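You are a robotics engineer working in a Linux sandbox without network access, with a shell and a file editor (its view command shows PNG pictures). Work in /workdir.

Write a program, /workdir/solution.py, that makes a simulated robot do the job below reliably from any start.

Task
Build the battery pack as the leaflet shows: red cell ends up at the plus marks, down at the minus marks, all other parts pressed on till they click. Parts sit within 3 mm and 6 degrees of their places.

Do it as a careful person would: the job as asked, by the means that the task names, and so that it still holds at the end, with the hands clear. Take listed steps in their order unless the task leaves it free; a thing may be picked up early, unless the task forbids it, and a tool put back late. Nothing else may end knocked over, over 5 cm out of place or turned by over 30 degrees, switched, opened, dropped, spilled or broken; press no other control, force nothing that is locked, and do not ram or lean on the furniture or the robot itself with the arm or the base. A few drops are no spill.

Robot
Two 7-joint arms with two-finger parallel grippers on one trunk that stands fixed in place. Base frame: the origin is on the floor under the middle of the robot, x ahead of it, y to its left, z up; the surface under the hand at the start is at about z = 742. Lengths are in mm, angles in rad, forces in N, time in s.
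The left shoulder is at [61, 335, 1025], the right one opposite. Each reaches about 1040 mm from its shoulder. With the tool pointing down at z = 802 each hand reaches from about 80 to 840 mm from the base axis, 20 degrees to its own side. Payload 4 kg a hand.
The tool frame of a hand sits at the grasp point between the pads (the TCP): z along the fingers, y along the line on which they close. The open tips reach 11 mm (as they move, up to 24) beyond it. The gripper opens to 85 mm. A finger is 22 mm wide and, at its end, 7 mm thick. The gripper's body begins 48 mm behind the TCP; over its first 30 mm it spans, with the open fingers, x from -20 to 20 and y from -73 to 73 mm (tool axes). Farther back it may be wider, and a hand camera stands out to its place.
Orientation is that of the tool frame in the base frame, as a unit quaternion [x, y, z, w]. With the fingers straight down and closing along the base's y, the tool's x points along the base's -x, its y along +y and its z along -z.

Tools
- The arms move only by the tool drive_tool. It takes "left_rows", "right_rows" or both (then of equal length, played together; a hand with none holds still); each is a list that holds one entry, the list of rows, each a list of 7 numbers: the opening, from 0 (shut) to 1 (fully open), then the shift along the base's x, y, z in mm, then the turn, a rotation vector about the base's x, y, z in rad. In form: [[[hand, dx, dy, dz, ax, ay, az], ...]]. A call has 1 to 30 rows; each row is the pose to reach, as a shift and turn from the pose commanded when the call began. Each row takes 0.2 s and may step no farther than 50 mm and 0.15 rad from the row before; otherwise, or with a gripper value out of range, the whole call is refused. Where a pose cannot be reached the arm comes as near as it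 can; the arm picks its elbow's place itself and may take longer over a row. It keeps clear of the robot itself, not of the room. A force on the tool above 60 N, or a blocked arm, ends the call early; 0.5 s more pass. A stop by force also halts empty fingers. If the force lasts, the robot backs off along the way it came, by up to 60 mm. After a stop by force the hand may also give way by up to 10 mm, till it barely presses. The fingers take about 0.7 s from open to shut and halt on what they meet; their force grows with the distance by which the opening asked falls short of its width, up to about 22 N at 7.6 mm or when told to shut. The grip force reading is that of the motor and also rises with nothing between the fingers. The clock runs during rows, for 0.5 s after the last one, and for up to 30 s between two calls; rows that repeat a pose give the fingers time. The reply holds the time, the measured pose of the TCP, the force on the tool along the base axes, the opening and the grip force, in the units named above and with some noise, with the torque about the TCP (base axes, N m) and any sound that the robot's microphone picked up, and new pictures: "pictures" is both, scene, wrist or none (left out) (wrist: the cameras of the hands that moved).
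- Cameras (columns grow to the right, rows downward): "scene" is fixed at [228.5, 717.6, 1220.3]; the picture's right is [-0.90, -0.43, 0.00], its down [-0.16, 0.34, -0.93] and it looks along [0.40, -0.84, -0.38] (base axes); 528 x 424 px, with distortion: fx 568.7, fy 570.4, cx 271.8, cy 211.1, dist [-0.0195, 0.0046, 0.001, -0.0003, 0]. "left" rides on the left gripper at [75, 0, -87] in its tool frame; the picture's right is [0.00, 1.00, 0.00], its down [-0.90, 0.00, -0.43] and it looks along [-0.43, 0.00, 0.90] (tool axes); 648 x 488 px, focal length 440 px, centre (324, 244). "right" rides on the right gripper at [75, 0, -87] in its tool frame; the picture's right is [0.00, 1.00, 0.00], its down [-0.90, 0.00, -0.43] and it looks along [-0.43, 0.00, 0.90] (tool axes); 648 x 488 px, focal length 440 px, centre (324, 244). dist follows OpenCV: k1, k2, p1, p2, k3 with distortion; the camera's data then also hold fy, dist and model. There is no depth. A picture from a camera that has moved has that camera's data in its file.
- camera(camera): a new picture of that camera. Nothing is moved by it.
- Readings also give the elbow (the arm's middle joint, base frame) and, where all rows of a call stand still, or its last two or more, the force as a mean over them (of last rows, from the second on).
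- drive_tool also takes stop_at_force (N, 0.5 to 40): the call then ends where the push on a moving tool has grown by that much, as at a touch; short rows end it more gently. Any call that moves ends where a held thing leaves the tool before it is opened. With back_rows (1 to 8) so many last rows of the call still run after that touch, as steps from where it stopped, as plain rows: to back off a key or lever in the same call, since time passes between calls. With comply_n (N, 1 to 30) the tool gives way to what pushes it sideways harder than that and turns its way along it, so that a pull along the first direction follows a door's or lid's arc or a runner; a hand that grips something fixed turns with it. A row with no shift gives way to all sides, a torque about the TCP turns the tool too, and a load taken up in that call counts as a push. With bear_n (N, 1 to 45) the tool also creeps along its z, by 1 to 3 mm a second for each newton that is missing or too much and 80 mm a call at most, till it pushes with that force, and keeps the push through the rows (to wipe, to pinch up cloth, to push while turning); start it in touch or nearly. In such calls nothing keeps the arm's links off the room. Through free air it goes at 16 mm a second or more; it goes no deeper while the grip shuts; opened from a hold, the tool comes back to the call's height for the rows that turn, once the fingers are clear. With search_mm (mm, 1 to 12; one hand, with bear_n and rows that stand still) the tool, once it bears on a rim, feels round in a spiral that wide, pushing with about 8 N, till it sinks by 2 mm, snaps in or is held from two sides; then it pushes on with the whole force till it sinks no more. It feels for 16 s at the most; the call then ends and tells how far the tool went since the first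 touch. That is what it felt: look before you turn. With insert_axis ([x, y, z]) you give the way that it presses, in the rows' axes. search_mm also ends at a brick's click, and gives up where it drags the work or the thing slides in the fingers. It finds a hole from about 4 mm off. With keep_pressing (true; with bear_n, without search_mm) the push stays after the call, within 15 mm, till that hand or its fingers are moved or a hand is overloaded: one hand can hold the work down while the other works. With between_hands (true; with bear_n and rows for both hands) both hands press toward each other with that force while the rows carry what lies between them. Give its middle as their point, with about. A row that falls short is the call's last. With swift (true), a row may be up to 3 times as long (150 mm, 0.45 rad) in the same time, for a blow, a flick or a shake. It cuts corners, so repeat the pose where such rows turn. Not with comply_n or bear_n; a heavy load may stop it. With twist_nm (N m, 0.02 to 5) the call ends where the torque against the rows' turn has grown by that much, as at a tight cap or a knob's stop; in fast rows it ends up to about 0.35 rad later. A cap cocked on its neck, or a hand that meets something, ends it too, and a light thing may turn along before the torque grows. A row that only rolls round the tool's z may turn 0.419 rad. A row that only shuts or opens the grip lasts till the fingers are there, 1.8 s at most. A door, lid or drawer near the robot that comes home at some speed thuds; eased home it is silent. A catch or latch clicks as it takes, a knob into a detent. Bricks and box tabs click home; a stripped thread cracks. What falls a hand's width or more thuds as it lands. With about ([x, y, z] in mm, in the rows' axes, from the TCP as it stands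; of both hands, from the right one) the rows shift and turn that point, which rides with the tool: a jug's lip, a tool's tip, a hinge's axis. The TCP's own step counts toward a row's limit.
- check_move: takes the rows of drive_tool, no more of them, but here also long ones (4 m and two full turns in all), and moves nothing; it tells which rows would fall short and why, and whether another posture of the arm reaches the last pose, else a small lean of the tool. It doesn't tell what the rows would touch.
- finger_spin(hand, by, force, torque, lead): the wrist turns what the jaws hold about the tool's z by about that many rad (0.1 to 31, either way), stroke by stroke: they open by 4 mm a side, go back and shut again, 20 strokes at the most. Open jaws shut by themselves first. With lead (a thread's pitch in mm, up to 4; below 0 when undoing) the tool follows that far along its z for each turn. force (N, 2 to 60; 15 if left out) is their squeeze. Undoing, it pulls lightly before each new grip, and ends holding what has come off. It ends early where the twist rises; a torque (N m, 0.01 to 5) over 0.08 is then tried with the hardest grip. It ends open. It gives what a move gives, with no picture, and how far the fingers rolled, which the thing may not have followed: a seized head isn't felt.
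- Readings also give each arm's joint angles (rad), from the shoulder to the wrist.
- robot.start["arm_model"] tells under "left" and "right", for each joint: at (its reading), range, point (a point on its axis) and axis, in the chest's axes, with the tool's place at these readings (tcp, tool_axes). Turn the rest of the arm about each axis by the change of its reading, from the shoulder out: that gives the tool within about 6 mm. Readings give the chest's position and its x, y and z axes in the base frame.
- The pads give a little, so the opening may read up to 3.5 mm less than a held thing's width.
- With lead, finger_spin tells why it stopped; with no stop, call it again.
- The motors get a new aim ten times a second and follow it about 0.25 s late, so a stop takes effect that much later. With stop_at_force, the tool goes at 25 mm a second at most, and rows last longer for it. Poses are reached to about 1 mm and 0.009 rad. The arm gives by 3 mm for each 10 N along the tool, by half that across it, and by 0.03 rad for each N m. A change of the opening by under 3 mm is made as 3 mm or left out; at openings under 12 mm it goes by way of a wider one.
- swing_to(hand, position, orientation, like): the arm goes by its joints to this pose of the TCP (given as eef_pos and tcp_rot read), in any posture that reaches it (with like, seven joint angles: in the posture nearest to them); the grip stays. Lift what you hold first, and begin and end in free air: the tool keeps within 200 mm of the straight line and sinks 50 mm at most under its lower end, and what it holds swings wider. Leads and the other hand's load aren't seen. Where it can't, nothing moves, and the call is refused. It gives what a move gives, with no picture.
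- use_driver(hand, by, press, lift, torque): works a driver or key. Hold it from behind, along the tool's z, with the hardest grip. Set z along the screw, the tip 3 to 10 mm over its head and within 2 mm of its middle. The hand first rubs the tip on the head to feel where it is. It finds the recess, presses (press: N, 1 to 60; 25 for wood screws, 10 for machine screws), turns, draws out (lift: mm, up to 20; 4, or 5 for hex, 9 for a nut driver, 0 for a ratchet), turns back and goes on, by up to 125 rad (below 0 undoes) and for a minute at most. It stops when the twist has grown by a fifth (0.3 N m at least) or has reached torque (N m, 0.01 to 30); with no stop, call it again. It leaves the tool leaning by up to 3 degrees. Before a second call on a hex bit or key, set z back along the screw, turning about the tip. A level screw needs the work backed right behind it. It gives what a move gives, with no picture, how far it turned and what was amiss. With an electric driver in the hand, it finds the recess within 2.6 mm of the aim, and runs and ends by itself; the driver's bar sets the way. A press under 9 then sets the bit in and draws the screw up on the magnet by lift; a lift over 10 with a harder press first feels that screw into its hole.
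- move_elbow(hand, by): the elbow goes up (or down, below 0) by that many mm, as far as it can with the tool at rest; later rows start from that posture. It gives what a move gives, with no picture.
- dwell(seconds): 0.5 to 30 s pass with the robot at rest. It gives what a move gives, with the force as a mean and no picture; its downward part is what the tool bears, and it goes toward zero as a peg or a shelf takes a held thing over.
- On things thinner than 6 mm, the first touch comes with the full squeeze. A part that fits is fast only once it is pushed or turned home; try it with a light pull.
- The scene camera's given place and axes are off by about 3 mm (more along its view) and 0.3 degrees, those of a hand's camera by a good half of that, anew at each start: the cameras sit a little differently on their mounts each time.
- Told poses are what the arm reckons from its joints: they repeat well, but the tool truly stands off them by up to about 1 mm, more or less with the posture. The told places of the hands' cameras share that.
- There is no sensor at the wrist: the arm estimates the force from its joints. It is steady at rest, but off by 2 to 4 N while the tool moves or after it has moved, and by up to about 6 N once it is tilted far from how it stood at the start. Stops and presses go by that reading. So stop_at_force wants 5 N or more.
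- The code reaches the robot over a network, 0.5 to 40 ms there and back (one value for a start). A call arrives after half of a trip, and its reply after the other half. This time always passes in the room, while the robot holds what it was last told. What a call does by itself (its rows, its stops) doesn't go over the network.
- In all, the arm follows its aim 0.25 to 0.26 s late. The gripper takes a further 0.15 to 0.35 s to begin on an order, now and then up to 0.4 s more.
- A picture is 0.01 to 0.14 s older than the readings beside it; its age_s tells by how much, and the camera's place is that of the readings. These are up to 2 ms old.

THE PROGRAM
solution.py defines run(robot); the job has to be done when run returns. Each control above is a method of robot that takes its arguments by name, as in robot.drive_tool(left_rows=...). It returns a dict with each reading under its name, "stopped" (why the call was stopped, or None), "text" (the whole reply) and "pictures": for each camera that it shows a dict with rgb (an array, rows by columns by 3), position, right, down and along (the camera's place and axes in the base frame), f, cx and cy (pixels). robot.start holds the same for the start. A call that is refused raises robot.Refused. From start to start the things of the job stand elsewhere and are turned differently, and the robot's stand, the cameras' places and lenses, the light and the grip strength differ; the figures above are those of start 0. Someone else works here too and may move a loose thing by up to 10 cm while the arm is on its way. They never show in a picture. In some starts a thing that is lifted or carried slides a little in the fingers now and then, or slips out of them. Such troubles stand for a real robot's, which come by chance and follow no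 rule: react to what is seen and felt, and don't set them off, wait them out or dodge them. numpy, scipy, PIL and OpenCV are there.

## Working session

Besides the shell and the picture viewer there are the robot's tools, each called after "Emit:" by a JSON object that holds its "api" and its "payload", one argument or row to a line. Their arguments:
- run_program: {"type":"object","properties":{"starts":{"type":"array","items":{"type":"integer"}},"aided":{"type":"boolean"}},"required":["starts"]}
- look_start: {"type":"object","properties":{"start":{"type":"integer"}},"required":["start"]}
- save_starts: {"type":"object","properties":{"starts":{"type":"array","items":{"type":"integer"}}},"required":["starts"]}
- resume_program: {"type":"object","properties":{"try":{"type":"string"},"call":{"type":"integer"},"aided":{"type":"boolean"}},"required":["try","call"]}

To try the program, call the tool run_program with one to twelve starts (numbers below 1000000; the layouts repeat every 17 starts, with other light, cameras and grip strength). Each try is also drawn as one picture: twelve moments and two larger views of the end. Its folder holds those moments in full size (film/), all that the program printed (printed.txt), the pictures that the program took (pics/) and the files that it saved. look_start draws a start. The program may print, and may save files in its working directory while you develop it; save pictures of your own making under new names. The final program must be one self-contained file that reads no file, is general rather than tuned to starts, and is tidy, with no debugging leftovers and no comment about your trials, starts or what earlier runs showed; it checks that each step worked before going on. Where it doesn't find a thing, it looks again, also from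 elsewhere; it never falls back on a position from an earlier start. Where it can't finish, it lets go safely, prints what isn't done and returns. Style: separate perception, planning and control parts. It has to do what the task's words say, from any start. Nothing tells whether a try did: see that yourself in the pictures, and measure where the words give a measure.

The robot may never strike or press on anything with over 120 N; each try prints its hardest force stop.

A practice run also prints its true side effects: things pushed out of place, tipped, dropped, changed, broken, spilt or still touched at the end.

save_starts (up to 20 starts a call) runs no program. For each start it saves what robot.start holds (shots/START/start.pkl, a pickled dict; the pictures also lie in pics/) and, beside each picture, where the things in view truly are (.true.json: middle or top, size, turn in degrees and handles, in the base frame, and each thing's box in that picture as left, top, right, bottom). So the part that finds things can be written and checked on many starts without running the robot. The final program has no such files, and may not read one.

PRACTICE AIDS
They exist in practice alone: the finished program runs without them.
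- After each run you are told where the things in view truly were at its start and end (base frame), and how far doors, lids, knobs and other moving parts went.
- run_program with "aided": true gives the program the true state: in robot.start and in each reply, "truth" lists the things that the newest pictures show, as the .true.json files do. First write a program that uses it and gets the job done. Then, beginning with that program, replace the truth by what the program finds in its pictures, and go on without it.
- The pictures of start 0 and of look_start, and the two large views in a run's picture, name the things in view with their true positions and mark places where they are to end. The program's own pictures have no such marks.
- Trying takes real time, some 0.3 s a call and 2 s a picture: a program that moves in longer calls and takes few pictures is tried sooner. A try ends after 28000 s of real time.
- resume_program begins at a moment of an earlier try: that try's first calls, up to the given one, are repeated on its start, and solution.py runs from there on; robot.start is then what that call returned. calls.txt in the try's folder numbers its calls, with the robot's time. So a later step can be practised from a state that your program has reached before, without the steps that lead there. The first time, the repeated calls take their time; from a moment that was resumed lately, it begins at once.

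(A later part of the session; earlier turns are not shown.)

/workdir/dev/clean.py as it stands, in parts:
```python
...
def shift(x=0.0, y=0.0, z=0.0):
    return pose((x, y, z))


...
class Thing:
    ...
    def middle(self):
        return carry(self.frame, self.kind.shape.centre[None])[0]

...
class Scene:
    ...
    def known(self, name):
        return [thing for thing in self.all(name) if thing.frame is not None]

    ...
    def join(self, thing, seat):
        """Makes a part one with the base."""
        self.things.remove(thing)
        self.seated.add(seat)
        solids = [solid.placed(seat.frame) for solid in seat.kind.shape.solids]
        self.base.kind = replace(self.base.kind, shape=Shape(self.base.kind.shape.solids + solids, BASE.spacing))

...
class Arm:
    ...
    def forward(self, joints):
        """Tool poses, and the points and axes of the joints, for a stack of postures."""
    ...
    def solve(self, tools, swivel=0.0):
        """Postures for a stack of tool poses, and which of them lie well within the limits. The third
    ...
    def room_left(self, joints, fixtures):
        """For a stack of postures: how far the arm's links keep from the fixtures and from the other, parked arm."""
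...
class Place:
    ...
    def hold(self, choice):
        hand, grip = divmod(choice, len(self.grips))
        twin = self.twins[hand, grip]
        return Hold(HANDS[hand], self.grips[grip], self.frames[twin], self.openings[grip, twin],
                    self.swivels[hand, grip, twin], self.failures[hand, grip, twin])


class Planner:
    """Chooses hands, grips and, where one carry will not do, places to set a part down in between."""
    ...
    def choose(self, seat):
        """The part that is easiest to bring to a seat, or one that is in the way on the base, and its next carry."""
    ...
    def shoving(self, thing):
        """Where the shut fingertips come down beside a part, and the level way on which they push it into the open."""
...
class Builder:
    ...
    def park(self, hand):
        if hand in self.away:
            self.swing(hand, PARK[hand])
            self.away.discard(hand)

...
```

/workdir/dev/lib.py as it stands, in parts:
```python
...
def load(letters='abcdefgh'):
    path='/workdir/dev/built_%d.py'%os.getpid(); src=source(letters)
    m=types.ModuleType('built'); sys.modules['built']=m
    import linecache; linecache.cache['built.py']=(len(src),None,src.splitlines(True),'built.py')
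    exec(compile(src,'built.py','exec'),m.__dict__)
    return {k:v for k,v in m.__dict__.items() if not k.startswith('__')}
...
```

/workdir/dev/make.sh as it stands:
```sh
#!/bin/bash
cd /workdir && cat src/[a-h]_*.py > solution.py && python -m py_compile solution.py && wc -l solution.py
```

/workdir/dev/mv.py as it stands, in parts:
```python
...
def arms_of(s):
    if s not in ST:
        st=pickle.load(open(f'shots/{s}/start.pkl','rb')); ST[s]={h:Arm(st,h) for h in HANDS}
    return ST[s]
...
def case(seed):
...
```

```bash
cd /workdir && cat src/h_build.py
```

```text
# ======================================================================================
# Control: the job
# ======================================================================================

SURVEY = [("left", tool_down((480, 170, 1080), 40)), ("left", tool_down((630, 70, 1070), 35)),
          ("left", tool_down((400, -20, 1080), 90)), ("right", tool_down((400, -80, 1080), -90)),
          ("right", tool_down((500, -250, 1080), -80)), ("right", tool_down((670, -290, 1070), -40)),
          ("right", tool_down((610, -70, 1070), -25))]
WIDE_OPEN = 86.0
TOUCH = 8.0         # the force that ends a move where nothing should be in the way
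DOWN = 4.5          # a part that is felt to stand higher than this over its place is not home
ATTEMPTS = 20       # carries and fresh starts for one seat


@dataclass
class Load:
    """A part in a hand."""
    thing: Thing
    hand: str
    grip: Grip
    frame: np.ndarray       # in the tool's frame, as last seen
    taken: np.ndarray       # the same, as it was taken or has slid since


class Builder:
    """Looks, plans and moves, one part after the other."""

    def __init__(self, robot):
        self.rig = Rig(robot)
        self.arms = {hand: Arm(robot.start, hand) for hand in HANDS}
        self.cameras = {hand: HandCamera() for hand in HANDS}
        self.scene = self.planner = self.load = None
        self.away = set(HANDS)      # the hands that are not parked
        self.tours = 0
        self.bumped = False         # a hand has met something that the scene does not know of

    # ---- moving ------------------------------------------------------------------

    def posture(self, hand, tool, swivel=0.0):
        return self.arms[hand].solve(tool[None], swivel)[0][0]

    def move(self, hand, *goals, **options):
        """A straight move that should meet nothing."""
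        self.check(self.rig.drive(hand, *goals, **options))

    def check(self, stopped=None):
        load = self.load
        if load and (self.rig.width(load.hand) < 4 or "left the tool" in (stopped or "")):
            self.unload().lose()
            load.thing.tumbled = True
            raise Trouble(f"the {load.thing.kind.name} slipped out of the hand")
        if stopped:
            self.bumped = True
            raise Trouble(stopped)

    def unload(self):
        """Hands the load back to the scene, at the pose in which it was held."""
        load, self.load = self.load, None
        load.thing.frame = self.rig.tool(load.hand) @ load.frame
        self.scene.things.append(load.thing)
        return load.thing

    def holds(self, hand):
        return self.load is not None and self.load.hand == hand

    def swing(self, hand, tool, swivel=0.0):
        """Goes to a pose in free air on a way that keeps clear of everything known."""
        way = [self.posture(hand, tool, swivel)]
        if self.scene:
            load = [carry(self.load.frame, studs(self.load.thing.kind.shape.solids, 9.0))] if self.holds(hand) else []
            router = Router(self.arms[hand], self.scene, round(self.rig.width(hand)), load)
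            way = router.route(self.rig.joints(hand), way[0])
        if not way:
            self.move(hand, shift(z=40.0 * (self.rig.aim[hand][2, 3] < HUB[hand][2, 3])) @ self.rig.aim[hand])
            raise Trouble("the arm has no free way")
        for joints in way[:-1]:
            self.hop(hand, joints)
        self.hop(hand, way[-1], tool)

    def hop(self, hand, joints, tool=None, splits=3):
        """One swing to a posture; two shorter ones where the robot refuses it."""
        if tool is None:
            tool = self.arms[hand].forward(joints[None])[0][0]
        try:
            stopped = self.rig.swing(hand, tool, joints)
        except Trouble:
            LOG('REFUSED', self.rig.joints(hand), joints.round(2))
            if not splits:
                raise
            self.hop(hand, (self.rig.joints(hand) + joints) / 2, None, splits - 1)
            return self.hop(hand, joints, tool, splits - 1)
        self.check(stopped)

    def park(self, hand):
        if hand in self.away:
            self.swing(hand, PARK[hand])
            self.away.discard(hand)

    def travel(self, hand, tool, swivel=0.0):
        """Brings a hand to a pose over the table, with the other one out of its way."""
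        self.park(other(hand))
        self.away.add(hand)
        self.swing(hand, tool, swivel)

    @contextmanager
    def visit(self, hold, hover, dodge=0.0):
        """Brings a hand over a place for some work down there, and up again however that ends."""
        hand, load = hold.hand, self.load
        try:
            self.travel(hand, hover, hold.swivel)
        except Trouble:
            self.planner.setbacks += [hold] * (self.load is load)
            raise
        try:
            yield
        finally:
            back = self.rig.aim[hand] @ shift(z=-dodge)
            top = shift(z=max((hover - back)[2, 3], 0)) @ back
            stopped = self.rig.drive(hand, back, top, step=20)
            if stopped:
                self.rig.drive(hand, top, step=20)
            self.check(stopped)

    # ---- looking -----------------------------------------------------------------

    def look(self, hand):
        return KEEP(self, self.cameras[hand].view(self.rig.shot(hand)))

    def looks(self, viewpoints):
        """Yields the views from those of some hands and tool poses that can be reached."""
        for hand, tool, swivel in viewpoints:
            with suppress(Trouble):
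                self.travel(hand, tool, swivel)
                if not self.holds(hand) and self.rig.width(hand) < WIDE_OPEN - 5:
                    self.move(hand, width=WIDE_OPEN)
                view = self.look(hand)
                if self.holds(hand):
                    view.hidden |= view.cover(self.load.thing.kind.shape, view.tool @ self.load.frame, grow=6)
                yield view

    def survey(self):
        """The first look at the table."""
        start = self.rig.robot.start
        shots = [(hand, Shot(start["pictures"][hand], self.rig.tool(hand), self.rig.width(hand))) for hand in HANDS]
        for hand, tool in SURVEY:
            self.travel(hand, tool)
            shots.append((hand, self.rig.shot(hand)))
        __import__('pickle').dump([dict(hand=h, pic=s.picture, tool=s.tool, width=s.width, truth=t) for (h, s), t in zip(shots, [start.get('truth')] * 2 + self.rig.truths)], open('survey.pkl', 'wb'))  # DEV
        for hand in HANDS:
            self.cameras[hand].calibrate([shot for owner, shot in shots if owner == hand])
        views = [self.cameras[hand].view(shot) for hand, shot in shots]
        self.scene = Scene(views)
        self.scene.search(views, self.scene.things)
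        self.planner = Planner(self.arms, self.scene, self.rig.joints)
        if any(thing.frame is None for thing in self.scene.things):
            self.tour()

    def tour(self):
        """Looks over the whole table again, each time from other places."""
        self.tours, self.bumped = self.tours + 1, False
        lower, roll = shift(z=-25 * (self.tours % 3)), turn("z", 12 * (self.tours % 4) - 18)
        if views := list(self.looks((hand, lower @ tool @ roll, 0.0) for hand, tool in SURVEY)):
            self.scene.review(views)

    def look_round(self, thing):
        """Looks for a lost thing near where it was, from more and more sides, and then everywhere."""
        point, views = np.r_[thing.last_seen[:2, 3], TABLE_Z], []
        for view in self.looks(self.planner.viewpoints(point)):
            views.append(view)
            if len(views) > 1:
                self.scene.review(views, point)
            if thing.frame is not None:
                return
        self.tour()
        thing.last_seen = None

    def find(self, *names):
        """Looks for all that was lost, and makes sure that a thing of each of some kinds is known."""
        for thing in self.scene.missing():
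            if thing.frame is None:
                self.look_round(thing)
        if self.bumped or not all(map(self.scene.known, names)):
            self.tour()
        for name in names:
            if not self.scene.known(name):
                raise Trouble(f"no {name} is to be found")

    def watch_load(self, *anchors):
        """Sees anew, in one picture, how the load sits in the hand and where some things are."""
        load = self.load
        view = self.look(load.hand)
        load.frame = self.scene.in_hand(load.thing.kind, load.taken, view, load.grip.firm)
        if spread(load.thing.kind.shape, load.frame, load.taken) > 4.5:
            load.taken = load.frame
        for thing in anchors:
            if not self.scene.track(thing, [view], [(load.thing.kind.shape, view.tool @ load.frame)]):
                raise Trouble(f"the {thing.kind.name} is not where it was")

    # ---- handling ----------------------------------------------------------------

    def sight(self, thing, hand):
        """Takes a close look at a thing that the hand is about to touch."""
        before = thing.frame
        if not self.scene.track(thing, [self.look(hand)]) or spread(thing.kind.shape, thing.frame, before) > 6:
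            raise Trouble(f"the {thing.kind.name} is not where it was")

    def take(self, thing, hold):
        hand = hold.hand
        with self.visit(hold, shift(z=LIFT) @ hold.tool):
            self.move(hand, width=hold.opening)
            thing.frame = hold.frame
            self.sight(thing, hand)
            tool = thing.frame @ hold.grip.tool
            thing.lose()
            if not self.rig.drive(hand, shift(z=LIFT - 25) @ tool, tool, stop_at_force=TOUCH):
                self.rig.drive(hand, width=0)
            LOG('grip', self.rig.width(hand), 'servo', (self.rig.tool(hand) - tool)[:3, 3].round(1), self.rig.force(hand))
            if abs(self.rig.width(hand) - hold.grip.width) > 4:
                self.rig.drive(hand, width=hold.opening)
                self.planner.setbacks.append(hold)
                raise Trouble(f"the fingers missed the {thing.kind.name}")
            error = (inverse(self.rig.tool(hand)) @ tool)[:3, 3] * (1, 0, 1)
            frame = shift(*error) @ inverse(hold.grip.tool)
            self.scene.things.remove(thing)
            self.load = Load(thing, hand, hold.grip, frame, frame)

    def tool_for(self, frame, height=0.0):
        """The tool pose that has the load at a height over a pose."""
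        return shift(z=height) @ frame @ inverse(self.load.frame)

    def offset(self, frame):
        """How far the load is from a pose."""
        return (self.rig.tool(self.load.hand) @ self.load.frame - frame)[:3, 3]

    def lower(self, frame, height, force, step):
        """Lowers the load to a height over a pose, or till it bears with a force. Returns whether it bore."""
        stopped = self.rig.drive(self.load.hand, self.tool_for(frame, height), step=step, stop_at_force=force)
        self.check()
        return bool(stopped)

    def release(self, opening):
        hand = self.load.hand
        self.unload()
        self.rig.drive(hand, width=opening)

    def set_down(self, hold):
        thing = self.load.thing
        with self.visit(hold, self.tool_for(hold.frame, LIFT)):
            self.watch_load()
            self.move(hold.hand, self.tool_for(hold.frame, LIFT - 20))
            if not self.lower(hold.frame, 8, TOUCH, 45):
                self.lower(hold.frame, -12, 5, 1.0)
            LOG('set down', self.offset(hold.frame).round(1), self.rig.force(hold.hand))
            if self.offset(hold.frame)[2] > 15:
                self.planner.setbacks.append(hold)
                self.bumped = True
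                raise Trouble(f"something lies where the {thing.kind.name} was to go")
            self.release(hold.opening)
        self.scene.settle(thing)

    def line_up(self, goal, height):
        """Holds the load over a pose. Returns the pose to aim at, which makes up for the arm's lag."""
        hand = self.load.hand
        for _ in range(3):
            lag = ((self.rig.aim[hand] - self.rig.tool(hand)) @ self.load.frame)[:2, 3]
            aim = shift(*np.clip(lag, -1, 1)) @ goal
            self.move(hand, self.tool_for(aim, height), step=12)
            LOG('lag', lag.round(1), 'now', self.offset(goal).round(1))
            if np.linalg.norm(self.offset(goal)[:2]) < 1.0:
                break
        return aim

    def push_home(self, hand, depth, force):
        """Pushes down with up to a force, and eases off again. As the arm gives outward, the push leans inward."""
        rig, start, travel = self.rig, self.rig.aim[hand], depth + 0.6 * force
        way = 0.2 * unit((self.arms[hand].shoulder - start[:3, 3]) * (1, 1, 0)) - UP
        if not rig.drive(hand, shift(*travel * way) @ start, step=max(1.3, travel / 27), stop_at_force=force):
            LOG('no stop', rig.force(hand), (rig.tool(hand) - rig.aim[hand])[:3, 3].round(1))
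            rig.drive(hand, shift(*(start - rig.tool(hand))[2, 3] * way) @ start)

    def try_in(self, seat, goal):
        """Lowers the load into its seat and, once it has caught there, pushes it on. Returns whether it is down."""
        clicks = self.rig.clicks
        bore = self.lower(self.line_up(goal, seat.entry + 4), -14, 14, 1.3)
        caught = bore and self.offset(goal)[2] < seat.catch
        LOG('ended', self.offset(goal).round(1), self.rig.force(self.load.hand), 'clicks', self.rig.clicks)
        if caught and seat.button and self.rig.clicks == clicks:
            self.push_home(self.load.hand, max(self.offset(goal)[2], 0), 30)
            caught = self.offset(goal)[2] < DOWN
            LOG('pushed', self.offset(goal).round(1), self.rig.force(self.load.hand), 'clicks', self.rig.clicks)
        return caught or self.rig.clicks > clicks

    def comes_off(self):
        """Pulls lightly on the load in its seat. One that has latched takes up the weight of the pack."""
        hand, start = self.load.hand, self.rig.aim[self.load.hand]
        self.move(hand, shift(z=1.5) @ start)
        before = self.rig.force(hand)[2]
        stopped = self.rig.drive(hand, shift(z=7) @ start, step=1.0, stop_at_force=5)
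        latched = stopped or self.rig.force(hand)[2] < before - 3
        LOG('pulled', bool(stopped), before, self.rig.force(hand))
        if latched:
            self.move(hand, start)
        return not latched

    def insert(self, seat, hold):
        """Puts the load into its seat. It is aimed from pictures, and felt for along the line they show worst.
        A part that turns out to be upside down stays in the hand."""
        hand, base, shape, clicks = hold.hand, self.scene.base, seat.kind.shape, self.rig.clicks
        place, hover = inverse(base.frame) @ hold.frame, seat.entry + 8
        dodge, across = shift(*-seat.dodge * hold.tool[:3, 2] * (1, 1, 0)), hold.frame[:3, 1]
        peek = shift(*seat.peek * across * np.sign(across @ (self.arms[hand].shoulder - hold.frame[:3, 3])))
        with self.visit(hold, peek @ dodge @ self.tool_for(hold.frame, LIFT), seat.dodge):
            self.watch_load(base)
            if spread(shape, self.load.frame, inverse(hold.grip.tool)) > 8 + 0.1 * shape.radius:
                raise Trouble(f"the {seat.kind.name} has slid too far in the fingers")
            high, low = (peek @ self.tool_for(base.frame @ place, height) for height in (LIFT - 3, hover))
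            self.move(hand, dodge @ high, dodge @ low, low, stop_at_force=TOUCH)
            for aside in (0, 2, -2, 4, -4):
                self.watch_load(base)
                goal = shift(*aside * np.cross(hold.tool[:3, 1], UP)) @ base.frame @ place
                if seat.peek:
                    self.move(hand, self.tool_for(goal, hover), step=12)
                if self.try_in(seat, goal):
                    doubtful = seat.wrong_way_up is not None and self.load.thing.tumbled and self.rig.clicks == clicks
                    if not (doubtful and self.comes_off()):
                        self.release(hold.opening)
                    return
                self.move(hand, self.tool_for(goal, hover), peek @ self.tool_for(goal, hover), step=12)
            self.planner.setbacks.append(hold)
            raise Trouble(f"{seat.label} would not go in")

    def turn_over(self, half_turn):
        """Passes the load to the other hand, which takes it by its other face."""
        given, taken = self.planner.handover(self.load, half_turn)
        self.travel(given.hand, self.tool_for(given.frame))
        tool = self.rig.tool(given.hand) @ self.load.frame @ half_turn @ taken.grip.tool
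        self.away.add(taken.hand)
        self.swing(taken.hand, tool @ shift(z=-LIFT))
        self.move(taken.hand, width=taken.opening)
        if not self.rig.drive(taken.hand, tool, stop_at_force=TOUCH):
            self.rig.drive(taken.hand, width=0)
        LOG('handover', self.rig.width(taken.hand), self.rig.force(taken.hand), self.rig.force(given.hand))
        if abs(self.rig.width(taken.hand) - taken.grip.width) < 4:
            frame = inverse(taken.grip.tool)
            self.load = Load(self.load.thing, taken.hand, taken.grip, frame, frame)
        idle = other(self.load.hand)
        self.move(idle, width=taken.opening)
        self.move(idle, self.rig.aim[idle] @ shift(z=-LIFT), step=20)

    def press(self, thing, seat):
        """Presses on a part with the shut fingertips, harder than any catch needs. Returns whether it is down."""
        base, clicks = self.scene.base, self.rig.clicks
        hold = self.planner.pressing(thing, base.frame @ seat.frame @ shift(*seat.button), self.away)
        hand, place = hold.hand, inverse(base.frame) @ hold.tool
        self.move(hand, width=0)
        with self.visit(hold, shift(z=LIFT) @ hold.tool):
            self.sight(base, hand)
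            tool = base.frame @ place
            self.move(hand, shift(z=LIFT - 25) @ tool, shift(z=seat.entry + 5) @ tool, stop_at_force=TOUCH)
            self.rig.drive(hand, shift(z=-12) @ tool, step=1.3, stop_at_force=TOUCH)
            self.push_home(hand, seat.catch, 36)
            height = (self.rig.tool(hand) - tool)[2, 3] + PRESS_GAP
            LOG('pressed', (self.rig.tool(hand) - tool)[:3, 3].round(1) + (0, 0, 2.5), self.rig.force(hand), 'clicks', self.rig.clicks)
        self.move(hand, width=WIDE_OPEN)
        return self.rig.clicks > clicks or abs(height) < DOWN

    def dislodge(self, thing):
        """Pushes a part that no grip fits toward the open, with the shut fingertips."""
        try:
            hold, way = self.planner.shoving(thing)
            LOG('DRAG', hold.hand, hold.frame[:3, 3].round(), way.round(0), hold.tool[:3, 2].round(2))
            self.move(hold.hand, width=0)
            with self.visit(hold, shift(z=LIFT) @ hold.tool):
                self.sight(thing, hold.hand)
                thing.tumbled = True
                self.move(hold.hand, shift(z=LIFT - 25) @ hold.tool, hold.tool, stop_at_force=TOUCH)
                self.rig.drive(hold.hand, pose(way) @ hold.tool, step=4, stop_at_force=TOUCH)
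        finally:
            thing.lose()

    # ---- the steps of the leaflet ------------------------------------------------

    def attempt(self, seat):
        """One go at a seat. Returns the part once it is home, and None if it has only come nearer to that."""
        scene, clicks = self.scene, self.rig.clicks
        self.find("base")
        if self.load:
            self.set_down(self.planner.aside(self.load))
        self.find("base", seat.kind.name)
        thing = scene.occupant(seat)
        if thing and (not seat.button or self.press(thing, seat)):
            return thing
        thing, move = self.planner.choose(seat)
        LOG('PLAN', seat.label, thing.middle.round(), move.take.hand, 'seats' if move.seats else 'table', round(move.cost, 1), GRIPS[seat.kind.name].index(move.take.grip))
        if move.cost > HOPELESS or move.take.failures > 1:
            return self.dislodge(thing)
        self.take(thing, move.take)
        if not move.seats:
            return self.set_down(move.leave)
        self.insert(seat, move.leave)
        if self.load:
            return self.turn_over(seat.wrong_way_up)
        down = not seat.button or self.rig.clicks > clicks or self.press(thing, seat)
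        seen = scene.confirm(thing, seat, [self.look(*self.away)])
        if (down and seen) or (seat.button and self.rig.clicks > clicks):
            return thing
        thing.lose()
        raise Trouble("it does not go home")

    def fill(self, seat):
        """Works at one seat till its part is home, and starts afresh after whatever goes wrong."""
        self.planner.setbacks.clear()
        trouble = None
        for _ in range(ATTEMPTS):
            try:
                if thing := self.attempt(seat):
                    return self.scene.join(thing, seat)
            except Trouble as cause:
                LOG('TROUBLE', cause)
                trouble = cause
        raise Trouble(f"{seat.label} could not be fitted: {trouble}")

    def build(self):
        self.survey()
        for seat in SEATS:
            if seat not in self.scene.seated:
                self.fill(seat)

    def finish(self):
        """Lets go of what is still held, and clears the hands away."""
        with suppress(Trouble):
            if self.load:
                self.set_down(self.planner.aside(self.load))
        with suppress(Trouble):
            if self.load:
                hand, top = self.load.hand, self.rig.aim[self.load.hand]
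                self.rig.drive(hand, shift(z=TABLE_Z - top[2, 3]) @ top, stop_at_force=5)
                self.release(self.load.grip.width + 14)
                self.rig.drive(hand, top, step=20)
        for hand in HANDS:
            with suppress(Trouble):
                self.park(hand)


def run(robot):
    builder = Builder(robot)
    try:
        builder.build()
        print("The battery pack is built.")
    except Exception as cause:
        LOG(__import__('traceback').format_exc())
        seated = builder.scene.seated if builder.scene else ()
        print(f"Stopped: {cause}. Not fitted: {', '.join(seat.label for seat in SEATS if seat not in seated)}.")
    finally:
        builder.finish()
```

```bash
cd /workdir && cat solution.py | head -60; ls runs | tail -30; sed -n 310,322p runs/041_start216/calls.txt | cut -c1-260
```

```text
def run(robot):
    def show(r): print(r['time_s'], r['right_joint angles'], r['right_elbow'], r['right_eef_pos'], r['left_eef_pos'], r['left_elbow'], r['right_width'], r.get('stopped'), [l for l in r.get('text','').split('\n') if not l.startswith(('left','right_','chest','time'))])
    show(robot.start)
    show(robot.dwell(seconds=0.5))
    show(robot.swing_to(hand='right', position=[434.7, -244.0, 861.6], orientation=[0.24088512518639787, 0.8925743435330014, 0.0999523341022398, -0.3678245894962424], like=[-0.044378143444033936, 0.8924051134886896, -0.0, 1.4003759334556678, -0.3344943628794915, 1.5701998050690429, 2.7864125115715073]))
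041_start31
041_start32
042_start34
042_start36
043_start35
043_start37
044_start600
044_start601
044_start602
044_start603
044_start604
044_start605
045_start1000
045_start1001
045_start1002
045_start1003
045_start1004
045_start1005
045_start1006
045_start1007
045_start1008
045_start1009
045_start1010
045_start1011
046_start1005
046_start1006
048_start1006
049_start216
050_start12
051_start216
310 677.2 s drive_tool
311 679.9 s swing_to
312 680.6 s drive_tool
313 680.6 s camera
314 684.7 s drive_tool
315 686.3 s drive_tool
316 688.1 s drive_tool
317 696.7 s swing_to
318 696.7 s camera
319 697.5 s drive_tool
320 700.5 s drive_tool
321 704.0 s drive_tool
322 705.1 s drive_tool
```

```bash
cd /workdir && cat dev/resume2.py | head -40; cat > /tmp/tail.py <<'EOF'

def run(robot):
    def show(r): print(r['time_s'], r['right_joint angles'], r['right_elbow'], r['right_eef_pos'], r['right_width'], r.get('stopped'), [l for l in r.get('text','').split('\n') if not l.startswith(('left','right_','chest','time'))])
    show(robot.start)
    import pickle
    start = pickle.load(open('/workdir/shots/216/start.pkl','rb')) if 'arm_model' not in robot.start else robot.start
    arm = Arm(start, 'right')
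    q0 = np.array(robot.start['right_joint angles'])
    q1 = np.array([-0.044378143444033936, 0.8924051134886896, -0.0, 1.4003759334556678, -0.3344943628794915, 1.5701998050690429, 2.7864125115715073])
    for q in np.linspace(q0, q1, 4)[1:]:
        tool = arm.forward(q[None])[0][0]
        show(robot.swing_to(hand='right', position=tool[:3,3].tolist(), orientation=Rotation.from_matrix(tool[:3,:3]).as_quat().tolist(), like=q.tolist()))
EOF
cat src/[a-g]_*.py /tmp/tail.py > solution.py; python -m py_compile solution.py; ls shots/216; cat runs/049_start216/printed.txt | cut -c1-400
```

```text
"""python dev/resume2.py START NSEATED : dev solution that surveys afresh with the first seats filled (for resume_program)"""
import sys,pickle,base64,subprocess
st=pickle.load(open(f'/workdir/shots/{sys.argv[1]}/start.pkl','rb'))
subprocess.run('/workdir/dev/make.sh')
open('/workdir/solution.py','a').write('''

_scene_init = Scene.__init__
def scene_init(self, views):
    _scene_init(self, views)
    for seat in SEATS[:%d]:
        self.join(self.all(seat.kind.name)[0], seat)
Scene.__init__ = scene_init
_run = run
def run(robot):
    import pickle, base64
    robot.start.update(pickle.loads(base64.b64decode(%r)))
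    for h in HANDS:
        robot.drive_tool(**{h + '_rows': [[[1.0, 0, 0, 0, 0, 0, 0]]]})
    replies = {h: robot.camera(camera=h) for h in HANDS}
    robot.start.update(replies['right'])
    robot.start['pictures'] = {h: replies[h]['pictures'][h] for h in HANDS}
    _run(robot)
''' % (int(sys.argv[2]), base64.b64encode(pickle.dumps({k:st[k] for k in ('arm_model','chest position','chest axes')}))))
pics
start.pkl
678.8 [0.065, 0.876, 0.03, 1.089, -0.033, 1.03, 0.058] [383.0, -313.9, 1294.1] [718.3, -292.4, 867.3] None []
687.3 [-0.075, 0.894, -0.056, 1.4, -0.304, 1.56, 2.749] [387.1, -360.0, 1287.8] [434.3, -243.5, 861.8] None ['the right upper arm leant on something, up to 55 N']
```

```bash
cd /workdir && cat > /tmp/gen.py <<'EOF'
import sys,pickle,glob
ns={}
exec(''.join(open(f).read() for f in sorted(glob.glob('/workdir/src/[a-g]_*.py'))),ns)
import numpy as np
from scipy.spatial.transform import Rotation
st=pickle.load(open('/workdir/shots/216/start.pkl','rb'))
arm=ns['Arm'](st,'right')
q0=np.array([0.065, 0.876, 0.03, 1.089, -0.033, 1.03, 0.058])
q1=np.array([-0.044378143444033936, 0.8924051134886896, -0.0, 1.4003759334556678, -0.3344943628794915, 1.5701998050690429, 2.7864125115715073])
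n=int(sys.argv[1])
s='''def run(robot):
    def show(r): print(r['time_s'], r['right_joint angles'], r['right_elbow'], r['right_eef_pos'], r['right_width'], r.get('stopped'), [l for l in r.get('text','').split('\\n') if not l.startswith(('left','right_','chest','time'))])
    show(robot.start)
'''
for q in np.linspace(q0,q1,n+1)[1:]:
    t=arm.forward(q[None])[0][0]
    s+=f"    show(robot.swing_to(hand='right', position={t[:3,3].round(1).tolist()}, orientation={Rotation.from_matrix(t[:3,:3]).as_quat().round(5).tolist()}, like={q.round(3).tolist()}))\n"
open('/workdir/solution.py','w').write(s)
for q in np.linspace(q0,q1,12):
    t,p,a=arm.forward(q[None])
    print(t[0,:3,3].round(), p[0,3].round(), p[0,5].round())
EOF
python /tmp/gen.py 3; cat solution.py | cut -c1-200
```

```text
[ 718. -293.  867.] [ 383. -314. 1294.] [ 673. -297. 1173.]
[ 691. -292.  856.] [ 384. -318. 1294.] [ 670. -303. 1164.]
[ 663. -290.  846.] [ 384. -321. 1293.] [ 666. -308. 1155.]
[ 635. -286.  839.] [ 385. -324. 1293.] [ 663. -314. 1146.]
[ 608. -283.  835.] [ 385. -327. 1292.] [ 659. -319. 1138.]
[ 581. -278.  832.] [ 385. -330. 1292.] [ 655. -324. 1129.]
[ 554. -273.  832.] [ 386. -334. 1291.] [ 650. -330. 1121.]
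[ 528. -268.  834.] [ 386. -337. 1291.] [ 645. -335. 1112.]
[ 503. -262.  838.] [ 386. -340. 1290.] [ 640. -340. 1104.]
[ 479. -256.  844.] [ 387. -343. 1290.] [ 635. -344. 1096.]
[ 456. -250.  852.] [ 387. -347. 1289.] [ 629. -349. 1089.]
[ 435. -244.  862.] [ 387. -350. 1289.] [ 623. -354. 1081.]
def run(robot):
    def show(r): print(r['time_s'], r['right_joint angles'], r['right_elbow'], r['right_eef_pos'], r['right_width'], r.get('stopped'), [l for l in r.get('text','').split('\n') if not l.startswith(('le
    show(robot.start)
    show(robot.swing_to(hand='right', position=[616.9, -284.0, 835.9], orientation=[0.89108, 0.44514, -0.03889, -0.0795], like=[0.029, 0.881, 0.02, 1.193, -0.133, 1.21, 0.967]))
    show(robot.swing_to(hand='right', position=[519.6, -265.9, 835.0], orientation=[0.61581, 0.75147, -0.04034, -0.23333], like=[-0.008, 0.887, 0.01, 1.297, -0.234, 1.39, 1.877]))
    show(robot.swing_to(hand='right', position=[434.7, -243.5, 861.7], orientation=[0.24055, 0.8926, 0.09989, -0.368], like=[-0.044, 0.892, -0.0, 1.4, -0.334, 1.57, 2.786]))
```

Emit:
{"api": "resume_program", "payload": {
  "try": "041_start216",
  "call": 316,
  "aided": true
}}

```text
start 216: the program ran to its end; ended at 689 s after 3 calls; force stops 0; side effects: pack guard is still touched; picture: runs/052_start216/film.png
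truly, at the start (base frame, mm): battery pack base middle [583.0, -56.0, 783.0], turned -95.0 degrees; teal battery cell middle [499.0, 90.0, 777.0], turned -45.0 degrees; teal battery cell middle [477.0, 191.0, 752.0], turned 91.0 degrees; teal battery cell middle [626.0, 172.0, 781.0], turned -88.0 degrees; teal battery cell middle [654.0, 109.0, 753.0], turned -9.0 degrees; teal battery cell middle [564.0, 218.0, 781.0], turned -88.0 degrees; teal battery cell middle [604.0, 219.0, 781.0], turned -88.0 degrees; teal battery cell middle [667.0, 237.0, 781.0], turned -3.0 degrees; upper cell holder middle [687.0, -32.0, 751.0], turned -86.0 degrees; blue cell link middle [484.0, 17.0, 753.0], turned 48.0 degrees; blue cell link middle [380.0, -31.0, 751.0], turned -113.0 degrees; blue cell link middle [559.0, -365.0, 753.0], turned 129.0 degrees; red terminal cap middle [500.0, -298.0, 756.0], turned -136.0 degrees; green protection module middle [721.0, -294.0, 752.0], turned 5.0 degrees; orange blade fuse middle [368.0, -123.0, 745.0], turned -174.0 degrees; cell rack middle [605.0, 195.0, 752.0], turned 2.0 degrees
truly, at the end (base frame, mm): battery pack base middle [583.0, -61.0, 783.0], turned -95.0 degrees; teal battery cell middle [590.0, 18.0, 782.0], turned 1.0 degrees; teal battery cell middle [585.0, -34.0, 782.0], turned -42.0 degrees; teal battery cell middle [577.0, -14.0, 792.0], turned 139.0 degrees; teal battery cell middle [426.0, -45.0, 751.0], turned 160.0 degrees; teal battery cell middle [613.0, -142.0, 766.0], turned 86.0 degrees; teal battery cell middle [676.0, -91.0, 753.0], turned 8.0 degrees; teal battery cell middle [697.0, 276.0, 752.0], turned -57.0 degrees; upper cell holder middle [696.0, -31.0, 751.0], turned -82.0 degrees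; blue cell link middle [584.0, -73.0, 771.0], turned 85.0 degrees; blue cell link middle [353.0, -22.0, 751.0], turned -110.0 degrees; blue cell link middle [547.0, -124.0, 767.0], turned 13.0 degrees; red terminal cap middle [591.0, 22.0, 831.0], turned -114.0 degrees; green protection module middle [420.0, -235.0, 842.0], turned 150.0 degrees; orange blade fuse middle [368.0, -123.0, 745.0], turned -174.0 degrees; fuse stand middle [688.0, -267.0, 750.0], turned -6.0 degrees
678.8 [0.065, 0.876, 0.03, 1.089, -0.033, 1.03, 0.058] [383.0, -313.9, 1294.1] [718.3, -292.4, 867.3] 49.9 None ["right joints allow a turn about the tool's z of: [3.491, -3.491]"]
682.1 [0.021, 0.883, 0.002, 1.19, -0.119, 1.211, 0.955] [385.1, -329.0, 1291.8] [616.5, -284.0, 835.7] 49.9 None []
685.5 [-0.003, 0.892, 0.017, 1.29, -0.239, 1.4, 1.881] [387.0, -336.0, 1288.9] [519.7, -265.7, 834.9] 49.9 None []
688.7 [-0.077, 0.895, -0.058, 1.4, -0.305, 1.56, 2.756] [387.0, -360.0, 1288.0] [434.5, -243.2, 862.0] 49.9 None []
```

```bash
cd /workdir; cat dev/mv.py | head -70; grep -n "class Kin" -A32 dev/xlib.py | head -60; grep -n "class Room" -A62 src/d_scene.py; grep -n "class Trouble" -B2 -A4 src/a_head.py
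```

```text
"""parts moved by up to 10 cm: python dev/mv.py first last | -l seeds.  Only far / hemmed-in cases are planned."""
from pl import *
SH=np.array([[61,335],[61,-335]])
ST={}
def arms_of(s):
    if s not in ST:
        st=pickle.load(open(f'shots/{s}/start.pkl','rb')); ST[s]={h:Arm(st,h) for h in HANDS}
    return ST[s]
def clear(sc,t,f,gap):
    room=sc.room; pts=carry(f,t.kind.shape.skin[0])*(1,1,0)+(0,0,743.5)
    if not room.holds(pts,5).all(): return False
    for sh,T in sc.bodies(t):
        if sh is room.fixtures[0][0] or sh is room.fixtures[1][0]: continue
        if sh is LEAFLET:
            if sh.gaps(carry(inverse(T),pts))[:,:2].min()<gap: return False
        else:
            q=carry(T,sh.skin[0])[:,:2]
            if np.linalg.norm(q.mean(0)-pts[:,:2].mean(0))<sh.radius+t.kind.shape.radius+40 and np.linalg.norm(pts[:,None,:2]-q[None],axis=-1).min()<gap: return False
    return True
def case(seed):
    if seed<0:
        sc=scene_of(3); t=max(sc.all('link'),key=lambda t:t.middle[0]); t.frame=shift(902,-341,742)@turn('z',80); return 3,sc,t
    r=np.random.default_rng(seed); s=int(r.integers(17)); sc=scene_of(s)
    parts=[t for t in sc.things if t.kind.is_part and not (t.kind.name=='cell' and t.middle[2]>779.5)]
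    t=parts[r.integers(len(parts))]
    for k in range(100):
        a=r.uniform(0,2*np.pi); d=r.uniform(40,100); m=t.middle
        f=shift(*m)@shift(d*np.cos(a),d*np.sin(a))@turn('z',r.uniform(-20,20))@shift(*-m)@t.frame
        f=shift(z=sc.room.floor(f[:3,3])-sc.room.floor(m))@f
        if clear(sc,t,f,8): t.frame=f; return s,sc,t
    return s,sc,None
def check(seed,verbose=False):
    s,sc,t=case(seed)
    if t is None: return
    arms=arms_of(s); park={h:arms[h].solve(PARK[h][None])[0][0] for h in HANDS}; pl=Planner(arms,sc,lambda h:park[h])
    last=[x for x in SEATS if x.kind is t.kind][-1]
    for seat in SEATS[:SEATS.index(last)]: sc.join([x for x in sc.known(seat.kind.name) if x is not t][0],seat)
    head=f'{seed} L{s} {t.kind.name} {t.middle.round()} yaw {np.degrees(np.arctan2(t.frame[1,0],t.frame[0,0])):.0f} up {t.frame[2,2]:.0f}'
    if not verbose and pl.place(t,t.frame).costs.min()<12: print('easy',seed,flush=True); return
    out=[]
    for hop in range(8):
        thing,mv=pl.choose(last)
        if mv.cost<HOPELESS:
            a=arms[mv.take.hand]; q1=a.solve((shift(z=LIFT)@mv.take.tool)[None],mv.take.swivel)[0][0]
            ok=Router(a,sc,round(mv.take.opening),[]).route(park[mv.take.hand],q1)
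            out.append(f'grip c{mv.cost:.0f} p{pitch(mv.take.tool):.0f} g{GRIPS[t.kind.name].index(mv.take.grip)} firm{int(mv.take.grip.firm)}'+('' if ok else ' NOROUTE')); break
        try: hold,way=pl.shoving(thing)
        except Trouble: out.append('FAIL'); break
        a=arms[hold.hand]; q1=a.solve((shift(z=LIFT)@hold.tool)[None],hold.swivel)[0][0]
        out.append(f'shove {unit(way)[:2].round(1)} p{pitch(hold.tool):.0f}'+('' if Router(a,sc,0,[]).route(park[hold.hand],q1) else ' NOROUTE'))
        f=pose(unit(way)*SHOVE)@thing.frame; g=sc.settled(thing.kind,f); g=f if g is None else g
        if clear(sc,t,g,0): thing.frame=g
        else: out[-1]+=' blocked'
    else: out.append('FAIL')
    print('hard',head,'; '.join(out),flush=True)
if __name__=='__main__':
    A=sys.argv[1:]
    for seed in (map(int,A[1:]) if A[0]=='-l' else range(int(A[0]),int(A[1]))): check(seed,A[0]=='-l')
39:class Kin:
40-    def __init__(s,start,h):
41-        m=start['arm_model'][h]; s.q0=np.array(m['at']); s.pt=np.array(m['point'])+start['chest position']; s.ax=np.array(m['axis']); s.ax/=np.linalg.norm(s.ax,axis=1)[:,None]
42-        s.tcp=np.array(m['tcp'])+start['chest position']; s.R=np.array(m['tool_axes']).T; s.lim=np.array(m['range'])
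43-    def fk(s,q):
44-        R=np.eye(3); t=np.zeros(3); P=[];A=[]
45-        for i in range(7):
46-            P.append(R@s.pt[i]+t); A.append(R@s.ax[i])
47-            Q=Rot.from_rotvec(s.ax[i]*(q[i]-s.q0[i])).as_matrix()
48-            t=t+R@(s.pt[i]-Q@s.pt[i]); R=R@Q
49-        return R@s.tcp+t,R@s.R,np.array(P),np.array(A)
50-    def ik(s,q,p,R,n=60,pull=None):
51-        q=np.array(q,float)
52-        for _ in range(n):
53-            pp,RR,P,A=s.fk(q)
54-            e=np.r_[(p-pp)/1000,Rot.from_matrix(R@RR.T).as_rotvec()]
55-            J=np.c_[np.cross(A,pp-P)/1000,A].T
56-            Ji=J.T@np.linalg.inv(J@J.T+1e-5*np.eye(6))
57-            dq=Ji@e
58-            if pull is not None: dq+=(np.eye(7)-Ji@J)@pull(q)
59-            q+=dq*min(1,0.2/max(1e-9,abs(dq).max()))
60-        return q
30:class Room:
31-    """The table and what stands fixed round it, placed by the edges of the green mat."""
32-
33-    MAT_DEPTH = 520.0
34-
35-    def __init__(self, views):
36-        self.mat_low, self.mat_high = (front, _), (_, left) = self.find_mat(views)
37-        self.low, self.high = (_, wall), (back, _) = self.mat_low - (260, 65), self.mat_high + (20, 120)
38-        walls = Shape([block(-900, back, wall - 300, wall, 0, 2000, ANY),
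39-                       block(back, back + 300, wall - 300, 1500, 0, 2000, ANY),
40-                       block(front + 255, back, left + 125, 1500, 0, TABLE_Z + 270, ANY)])
41-        other_kit = Shape([block(front + 35, front + 210, left + 45, 1500, 0, TABLE_Z + 35, BLUE),
42-                           block(front + 35, back, left + 150, 1500, 0, TABLE_Z + 35, BLUE),
43-                           block(front - 5, back, left + 13, 1500, 0, TABLE_Z + 1, BLUE)])
44-        leaflet = self.find_leaflet(views)
45-        self.fixtures = [(walls, np.eye(4)), (other_kit, np.eye(4)), (LEAFLET, leaflet)]
46-        from_leaflet = LEAFLET.gaps(carry(inverse(leaflet), GRID + (TABLE_Z + 1.5) * UP))[..., 1]
47-        self.open = self.holds(GRID) & (from_leaflet > 8)
48-
49-    def find_mat(self, views):
50-        """The mat's near right corner and its far left one."""
51-        green = (paint_plan(views, MAT, TABLE_Z) > 0.4).astype(np.uint8)
52-        _, labels, stats, _ = cv2.connectedComponentsWithStats(
53-            cv2.morphologyEx(green, cv2.MORPH_OPEN, np.ones((5, 5), np.uint8)))
54-        if len(stats) < 2:
55-            raise Trouble("the work mat is not in sight")
56-        mat = GRID[labels == 1 + stats[1:, cv2.CC_STAT_AREA].argmax()]
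57-        low = mat.min(axis=0)[:2] - GRID_STEP / 2
58-        return low, np.array([low[0] + self.MAT_DEPTH, mat[:, 1].max() + GRID_STEP / 2])
59-
60-    def find_leaflet(self, views):
61-        """The leaflet stands on the mat and faces the robot."""
62-        (front, right), (back, left) = self.mat_low, self.mat_high
63-        poses = np.array([shift(x, y, TABLE_Z + 1) @ turn("z", yaw) for x in np.arange(front + 150, back, 30)
64-                          for y in np.arange(right + 150, left - 120, 40) for yaw in range(-120, -50, 12)])
65-        scores, fits = paint_score(LEAFLET, poses, views, 150, strictness=30)[0], []
66-        while len(fits) < 10 and all(fit.found < 0.47 for fit in fits):
67-            guess = poses[scores.argmax()]
68-            scores[np.linalg.norm((poses - guess)[:, :2, 3], axis=1) < 55] = -np.inf
69-            guess = improve(LEAFLET, guess, views, [20, 25, 0, 0, 0, 0.1], strictness=30)
70-            fits.append(fit_edges(LEAFLET, guess, views, [9, 9, 0.1, 1e-4, 1e-4, 0.03], reaches=(20, 10, 4)))
71-        return max(fits, key=lambda fit: fit.found).frame
72-
73-    def floor(self, point):
74-        """The height of the top at a point."""
75-        on_mat = (self.mat_low < point[:2]).all() and (point[:2] < self.mat_high).all()
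76-        return TABLE_Z + (1.0 if on_mat else -1.0)
77-
78-    def holds(self, points, margin=0.0):
79-        """Which points lie over the part of the table that this kit's things can get to."""
80-        return ((self.low + margin < points[..., :2]) & (points[..., :2] < self.high - margin)).all(axis=-1)
81-
82-
83-@dataclass(eq=False)
84-class Thing:
85-    """One thing of the kit."""
86-    kind: Kind
87-    frame: np.ndarray = None        # None while its place is not known
88-    last_seen: np.ndarray = None    # the pose in which it was lost, till it has been looked for
89-    tumbled: bool = False           # it has fallen or been pushed about, and may have turned over
90-
91-    def lose(self):
92-        if self.frame is not None:
29-
30-
31:class Trouble(Exception):
32-    """A step did not work."""
33-
34-
35-def LOG(*words):
```

```bash
cd /workdir && cat > dev/drift.py <<'EOF'
"""elbow drift on the robot's own straight moves: python dev/drift.py first last"""
from mv import *
def follow(arm,joints,way,n=6):
    for _ in range(n):
        tools,points,axes=arm.forward(joints)
        J=np.concatenate([np.cross(axes,tools[:,None,:3,3]-points)/1000,axes],axis=-1)
        A=np.swapaxes(J,1,2)@J+1e-5*np.eye(6)
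        joints=joints+(J@np.linalg.solve(A,np.broadcast_to(np.r_[way/1000/n,0,0,0][:,None],(len(J),6,1))))[...,0]
    return joints
def report(tag,arms,sc,hold,stroke=None):
    a=arms[hold.hand]; hi=a.solve((shift(z=LIFT)@hold.tool)[None],hold.swivel)[0]; lo=a.solve(hold.tool[None],hold.swivel)[0]
    f=follow(a,hi,-LIFT*UP); qs=[f]
    if stroke is not None: qs+= [follow(a,f,stroke)]; qs+=[follow(a,qs[-1],LIFT*UP)]
    fx=sc.room.fixtures
    plan=min(a.room_left(hi,fx)[0],a.room_left(lo,fx)[0]); real=min(a.room_left(q,fx)[0] for q in qs)
    d=np.linalg.norm(a.forward(f)[1][0,3]-a.forward(lo)[1][0,3])
    print(tag,hold.hand,'plan %.0f real %.0f drift %.0f q6 %.2f/%.2f'%(plan,real,d,hi[0,5],lo[0,5]), 'elbow y',[int(a.forward(q)[1][0,3,1]) for q in [hi,*qs]],flush=True)
if __name__=='__main__':
  A=sys.argv[1:]
  for seed in (map(int,A[1:]) if A[0]=='-l' else range(int(A[0]),int(A[1]))):
    s,sc,t=case(seed)
    if t is None or t.middle[1]>-230: continue
    arms=arms_of(s); park={h:arms[h].solve(PARK[h][None])[0][0] for h in HANDS}; pl=Planner(arms,sc,lambda h:park[h])
    last=[x for x in SEATS if x.kind is t.kind][-1]
    for seat in SEATS[:SEATS.index(last)]: sc.join([x for x in sc.known(seat.kind.name) if x is not t][0],seat)
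    thing,mv=pl.choose(last); tag=f'{seed} {t.kind.name} {t.middle[:2].round()}'
    if mv.cost<HOPELESS: report(tag+' take',arms,sc,mv.take); report(tag+' leave',arms,sc,mv.leave)
    else:
        try: hold,way=pl.shoving(thing); report(tag+' shove',arms,sc,hold,way)
        except Trouble: print(tag,'FAIL')
EOF
python dev/drift.py -l -1; (timeout 500 python dev/drift.py 0 250 > /tmp/dr1.txt &  timeout 500 python dev/drift.py 250 500 > /tmp/dr2.txt; wait); cat /tmp/dr1.txt /tmp/dr2.txt | wc -l; cat /tmp/dr1.txt /tmp/dr2.txt | sed 's/.*real \(-\?[0-9]*\) .*/\1 &/' | sort -n | head -12; echo; cat /tmp/dr1.txt /tmp/dr2.txt | sed 's/.*drift \(-\?[0-9]*\) .*/\1 &/' | sort -nr | head -8
```

```text
-1 link [ 902. -341.] shove right plan 13 real -47 drift 25 q6 0.44/0.36 elbow y [-387, -415, -467, -412]
434
8 481 fuse [ 602. -241.] take right plan 22 real 8 drift 21 q6 0.74/0.64 elbow y [-382, -412]
10 229 fuse [ 582. -235.] take right plan 35 real 10 drift 26 q6 0.65/0.58 elbow y [-374, -409]
18 192 link [ 717. -463.] take right plan 18 real 18 drift 2 q6 1.38/1.18 elbow y [-407, -410]
19 282 link [ 966. -253.] shove right plan 62 real 19 drift 8 q6 0.61/0.52 elbow y [-357, -365, -401, -377]
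20 321 link [ 838. -372.] take right plan 20 real 20 drift 3 q6 1.34/1.13 elbow y [-382, -383]
22 333 cap [ 547. -412.] take right plan 22 real 22 drift 1 q6 0.92/0.70 elbow y [-375, -383]
24 123 link [ 768. -400.] take right plan 24 real 24 drift 2 q6 0.95/0.77 elbow y [-378, -382]
25 55 fuse [ 742. -403.] take right plan 25 real 25 drift 2 q6 1.35/1.16 elbow y [-378, -380]
29 70 link [ 521. -404.] take right plan 29 real 29 drift 1 q6 0.87/0.64 elbow y [-371, -380]
30 68 link [ 569. -504.] take right plan 30 real 30 drift 1 q6 1.01/0.80 elbow y [-423, -436]
32 78 link [ 622. -401.] take right plan 32 real 32 drift 1 q6 1.07/0.87 elbow y [-372, -376]
35 495 link [ 648. -398.] take right plan 35 real 35 drift 1 q6 1.13/0.94 elbow y [-371, -374]

81 438 fuse [ 756. -438.] take right plan 158 real 158 drift 81 q6 0.31/0.27 elbow y [-254, -318]
58 344 module [ 327. -293.] take right plan 133 real 135 drift 58 q6 0.60/0.37 elbow y [-270, -264]
51 288 module [ 348. -274.] take right plan 141 real 146 drift 51 q6 0.63/0.41 elbow y [-254, -242]
31 315 fuse [ 811. -348.] leave right plan 129 real 128 drift 31 q6 0.58/0.35 elbow y [-276, -277]
30 327 link [ 792. -261.] take right plan 157 real 157 drift 30 q6 0.60/0.49 elbow y [-207, -218]
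30 208 cap [ 637. -536.] take right plan 136 real 136 drift 30 q6 0.57/0.44 elbow y [-371, -349]
29 194 fuse [ 827. -402.] take right plan 154 real 155 drift 29 q6 0.50/0.48 elbow y [-300, -267]
28 31 cap [ 655. -313.] take right plan 132 real 152 drift 28 q6 0.61/0.47 elbow y [-271, -230]
```

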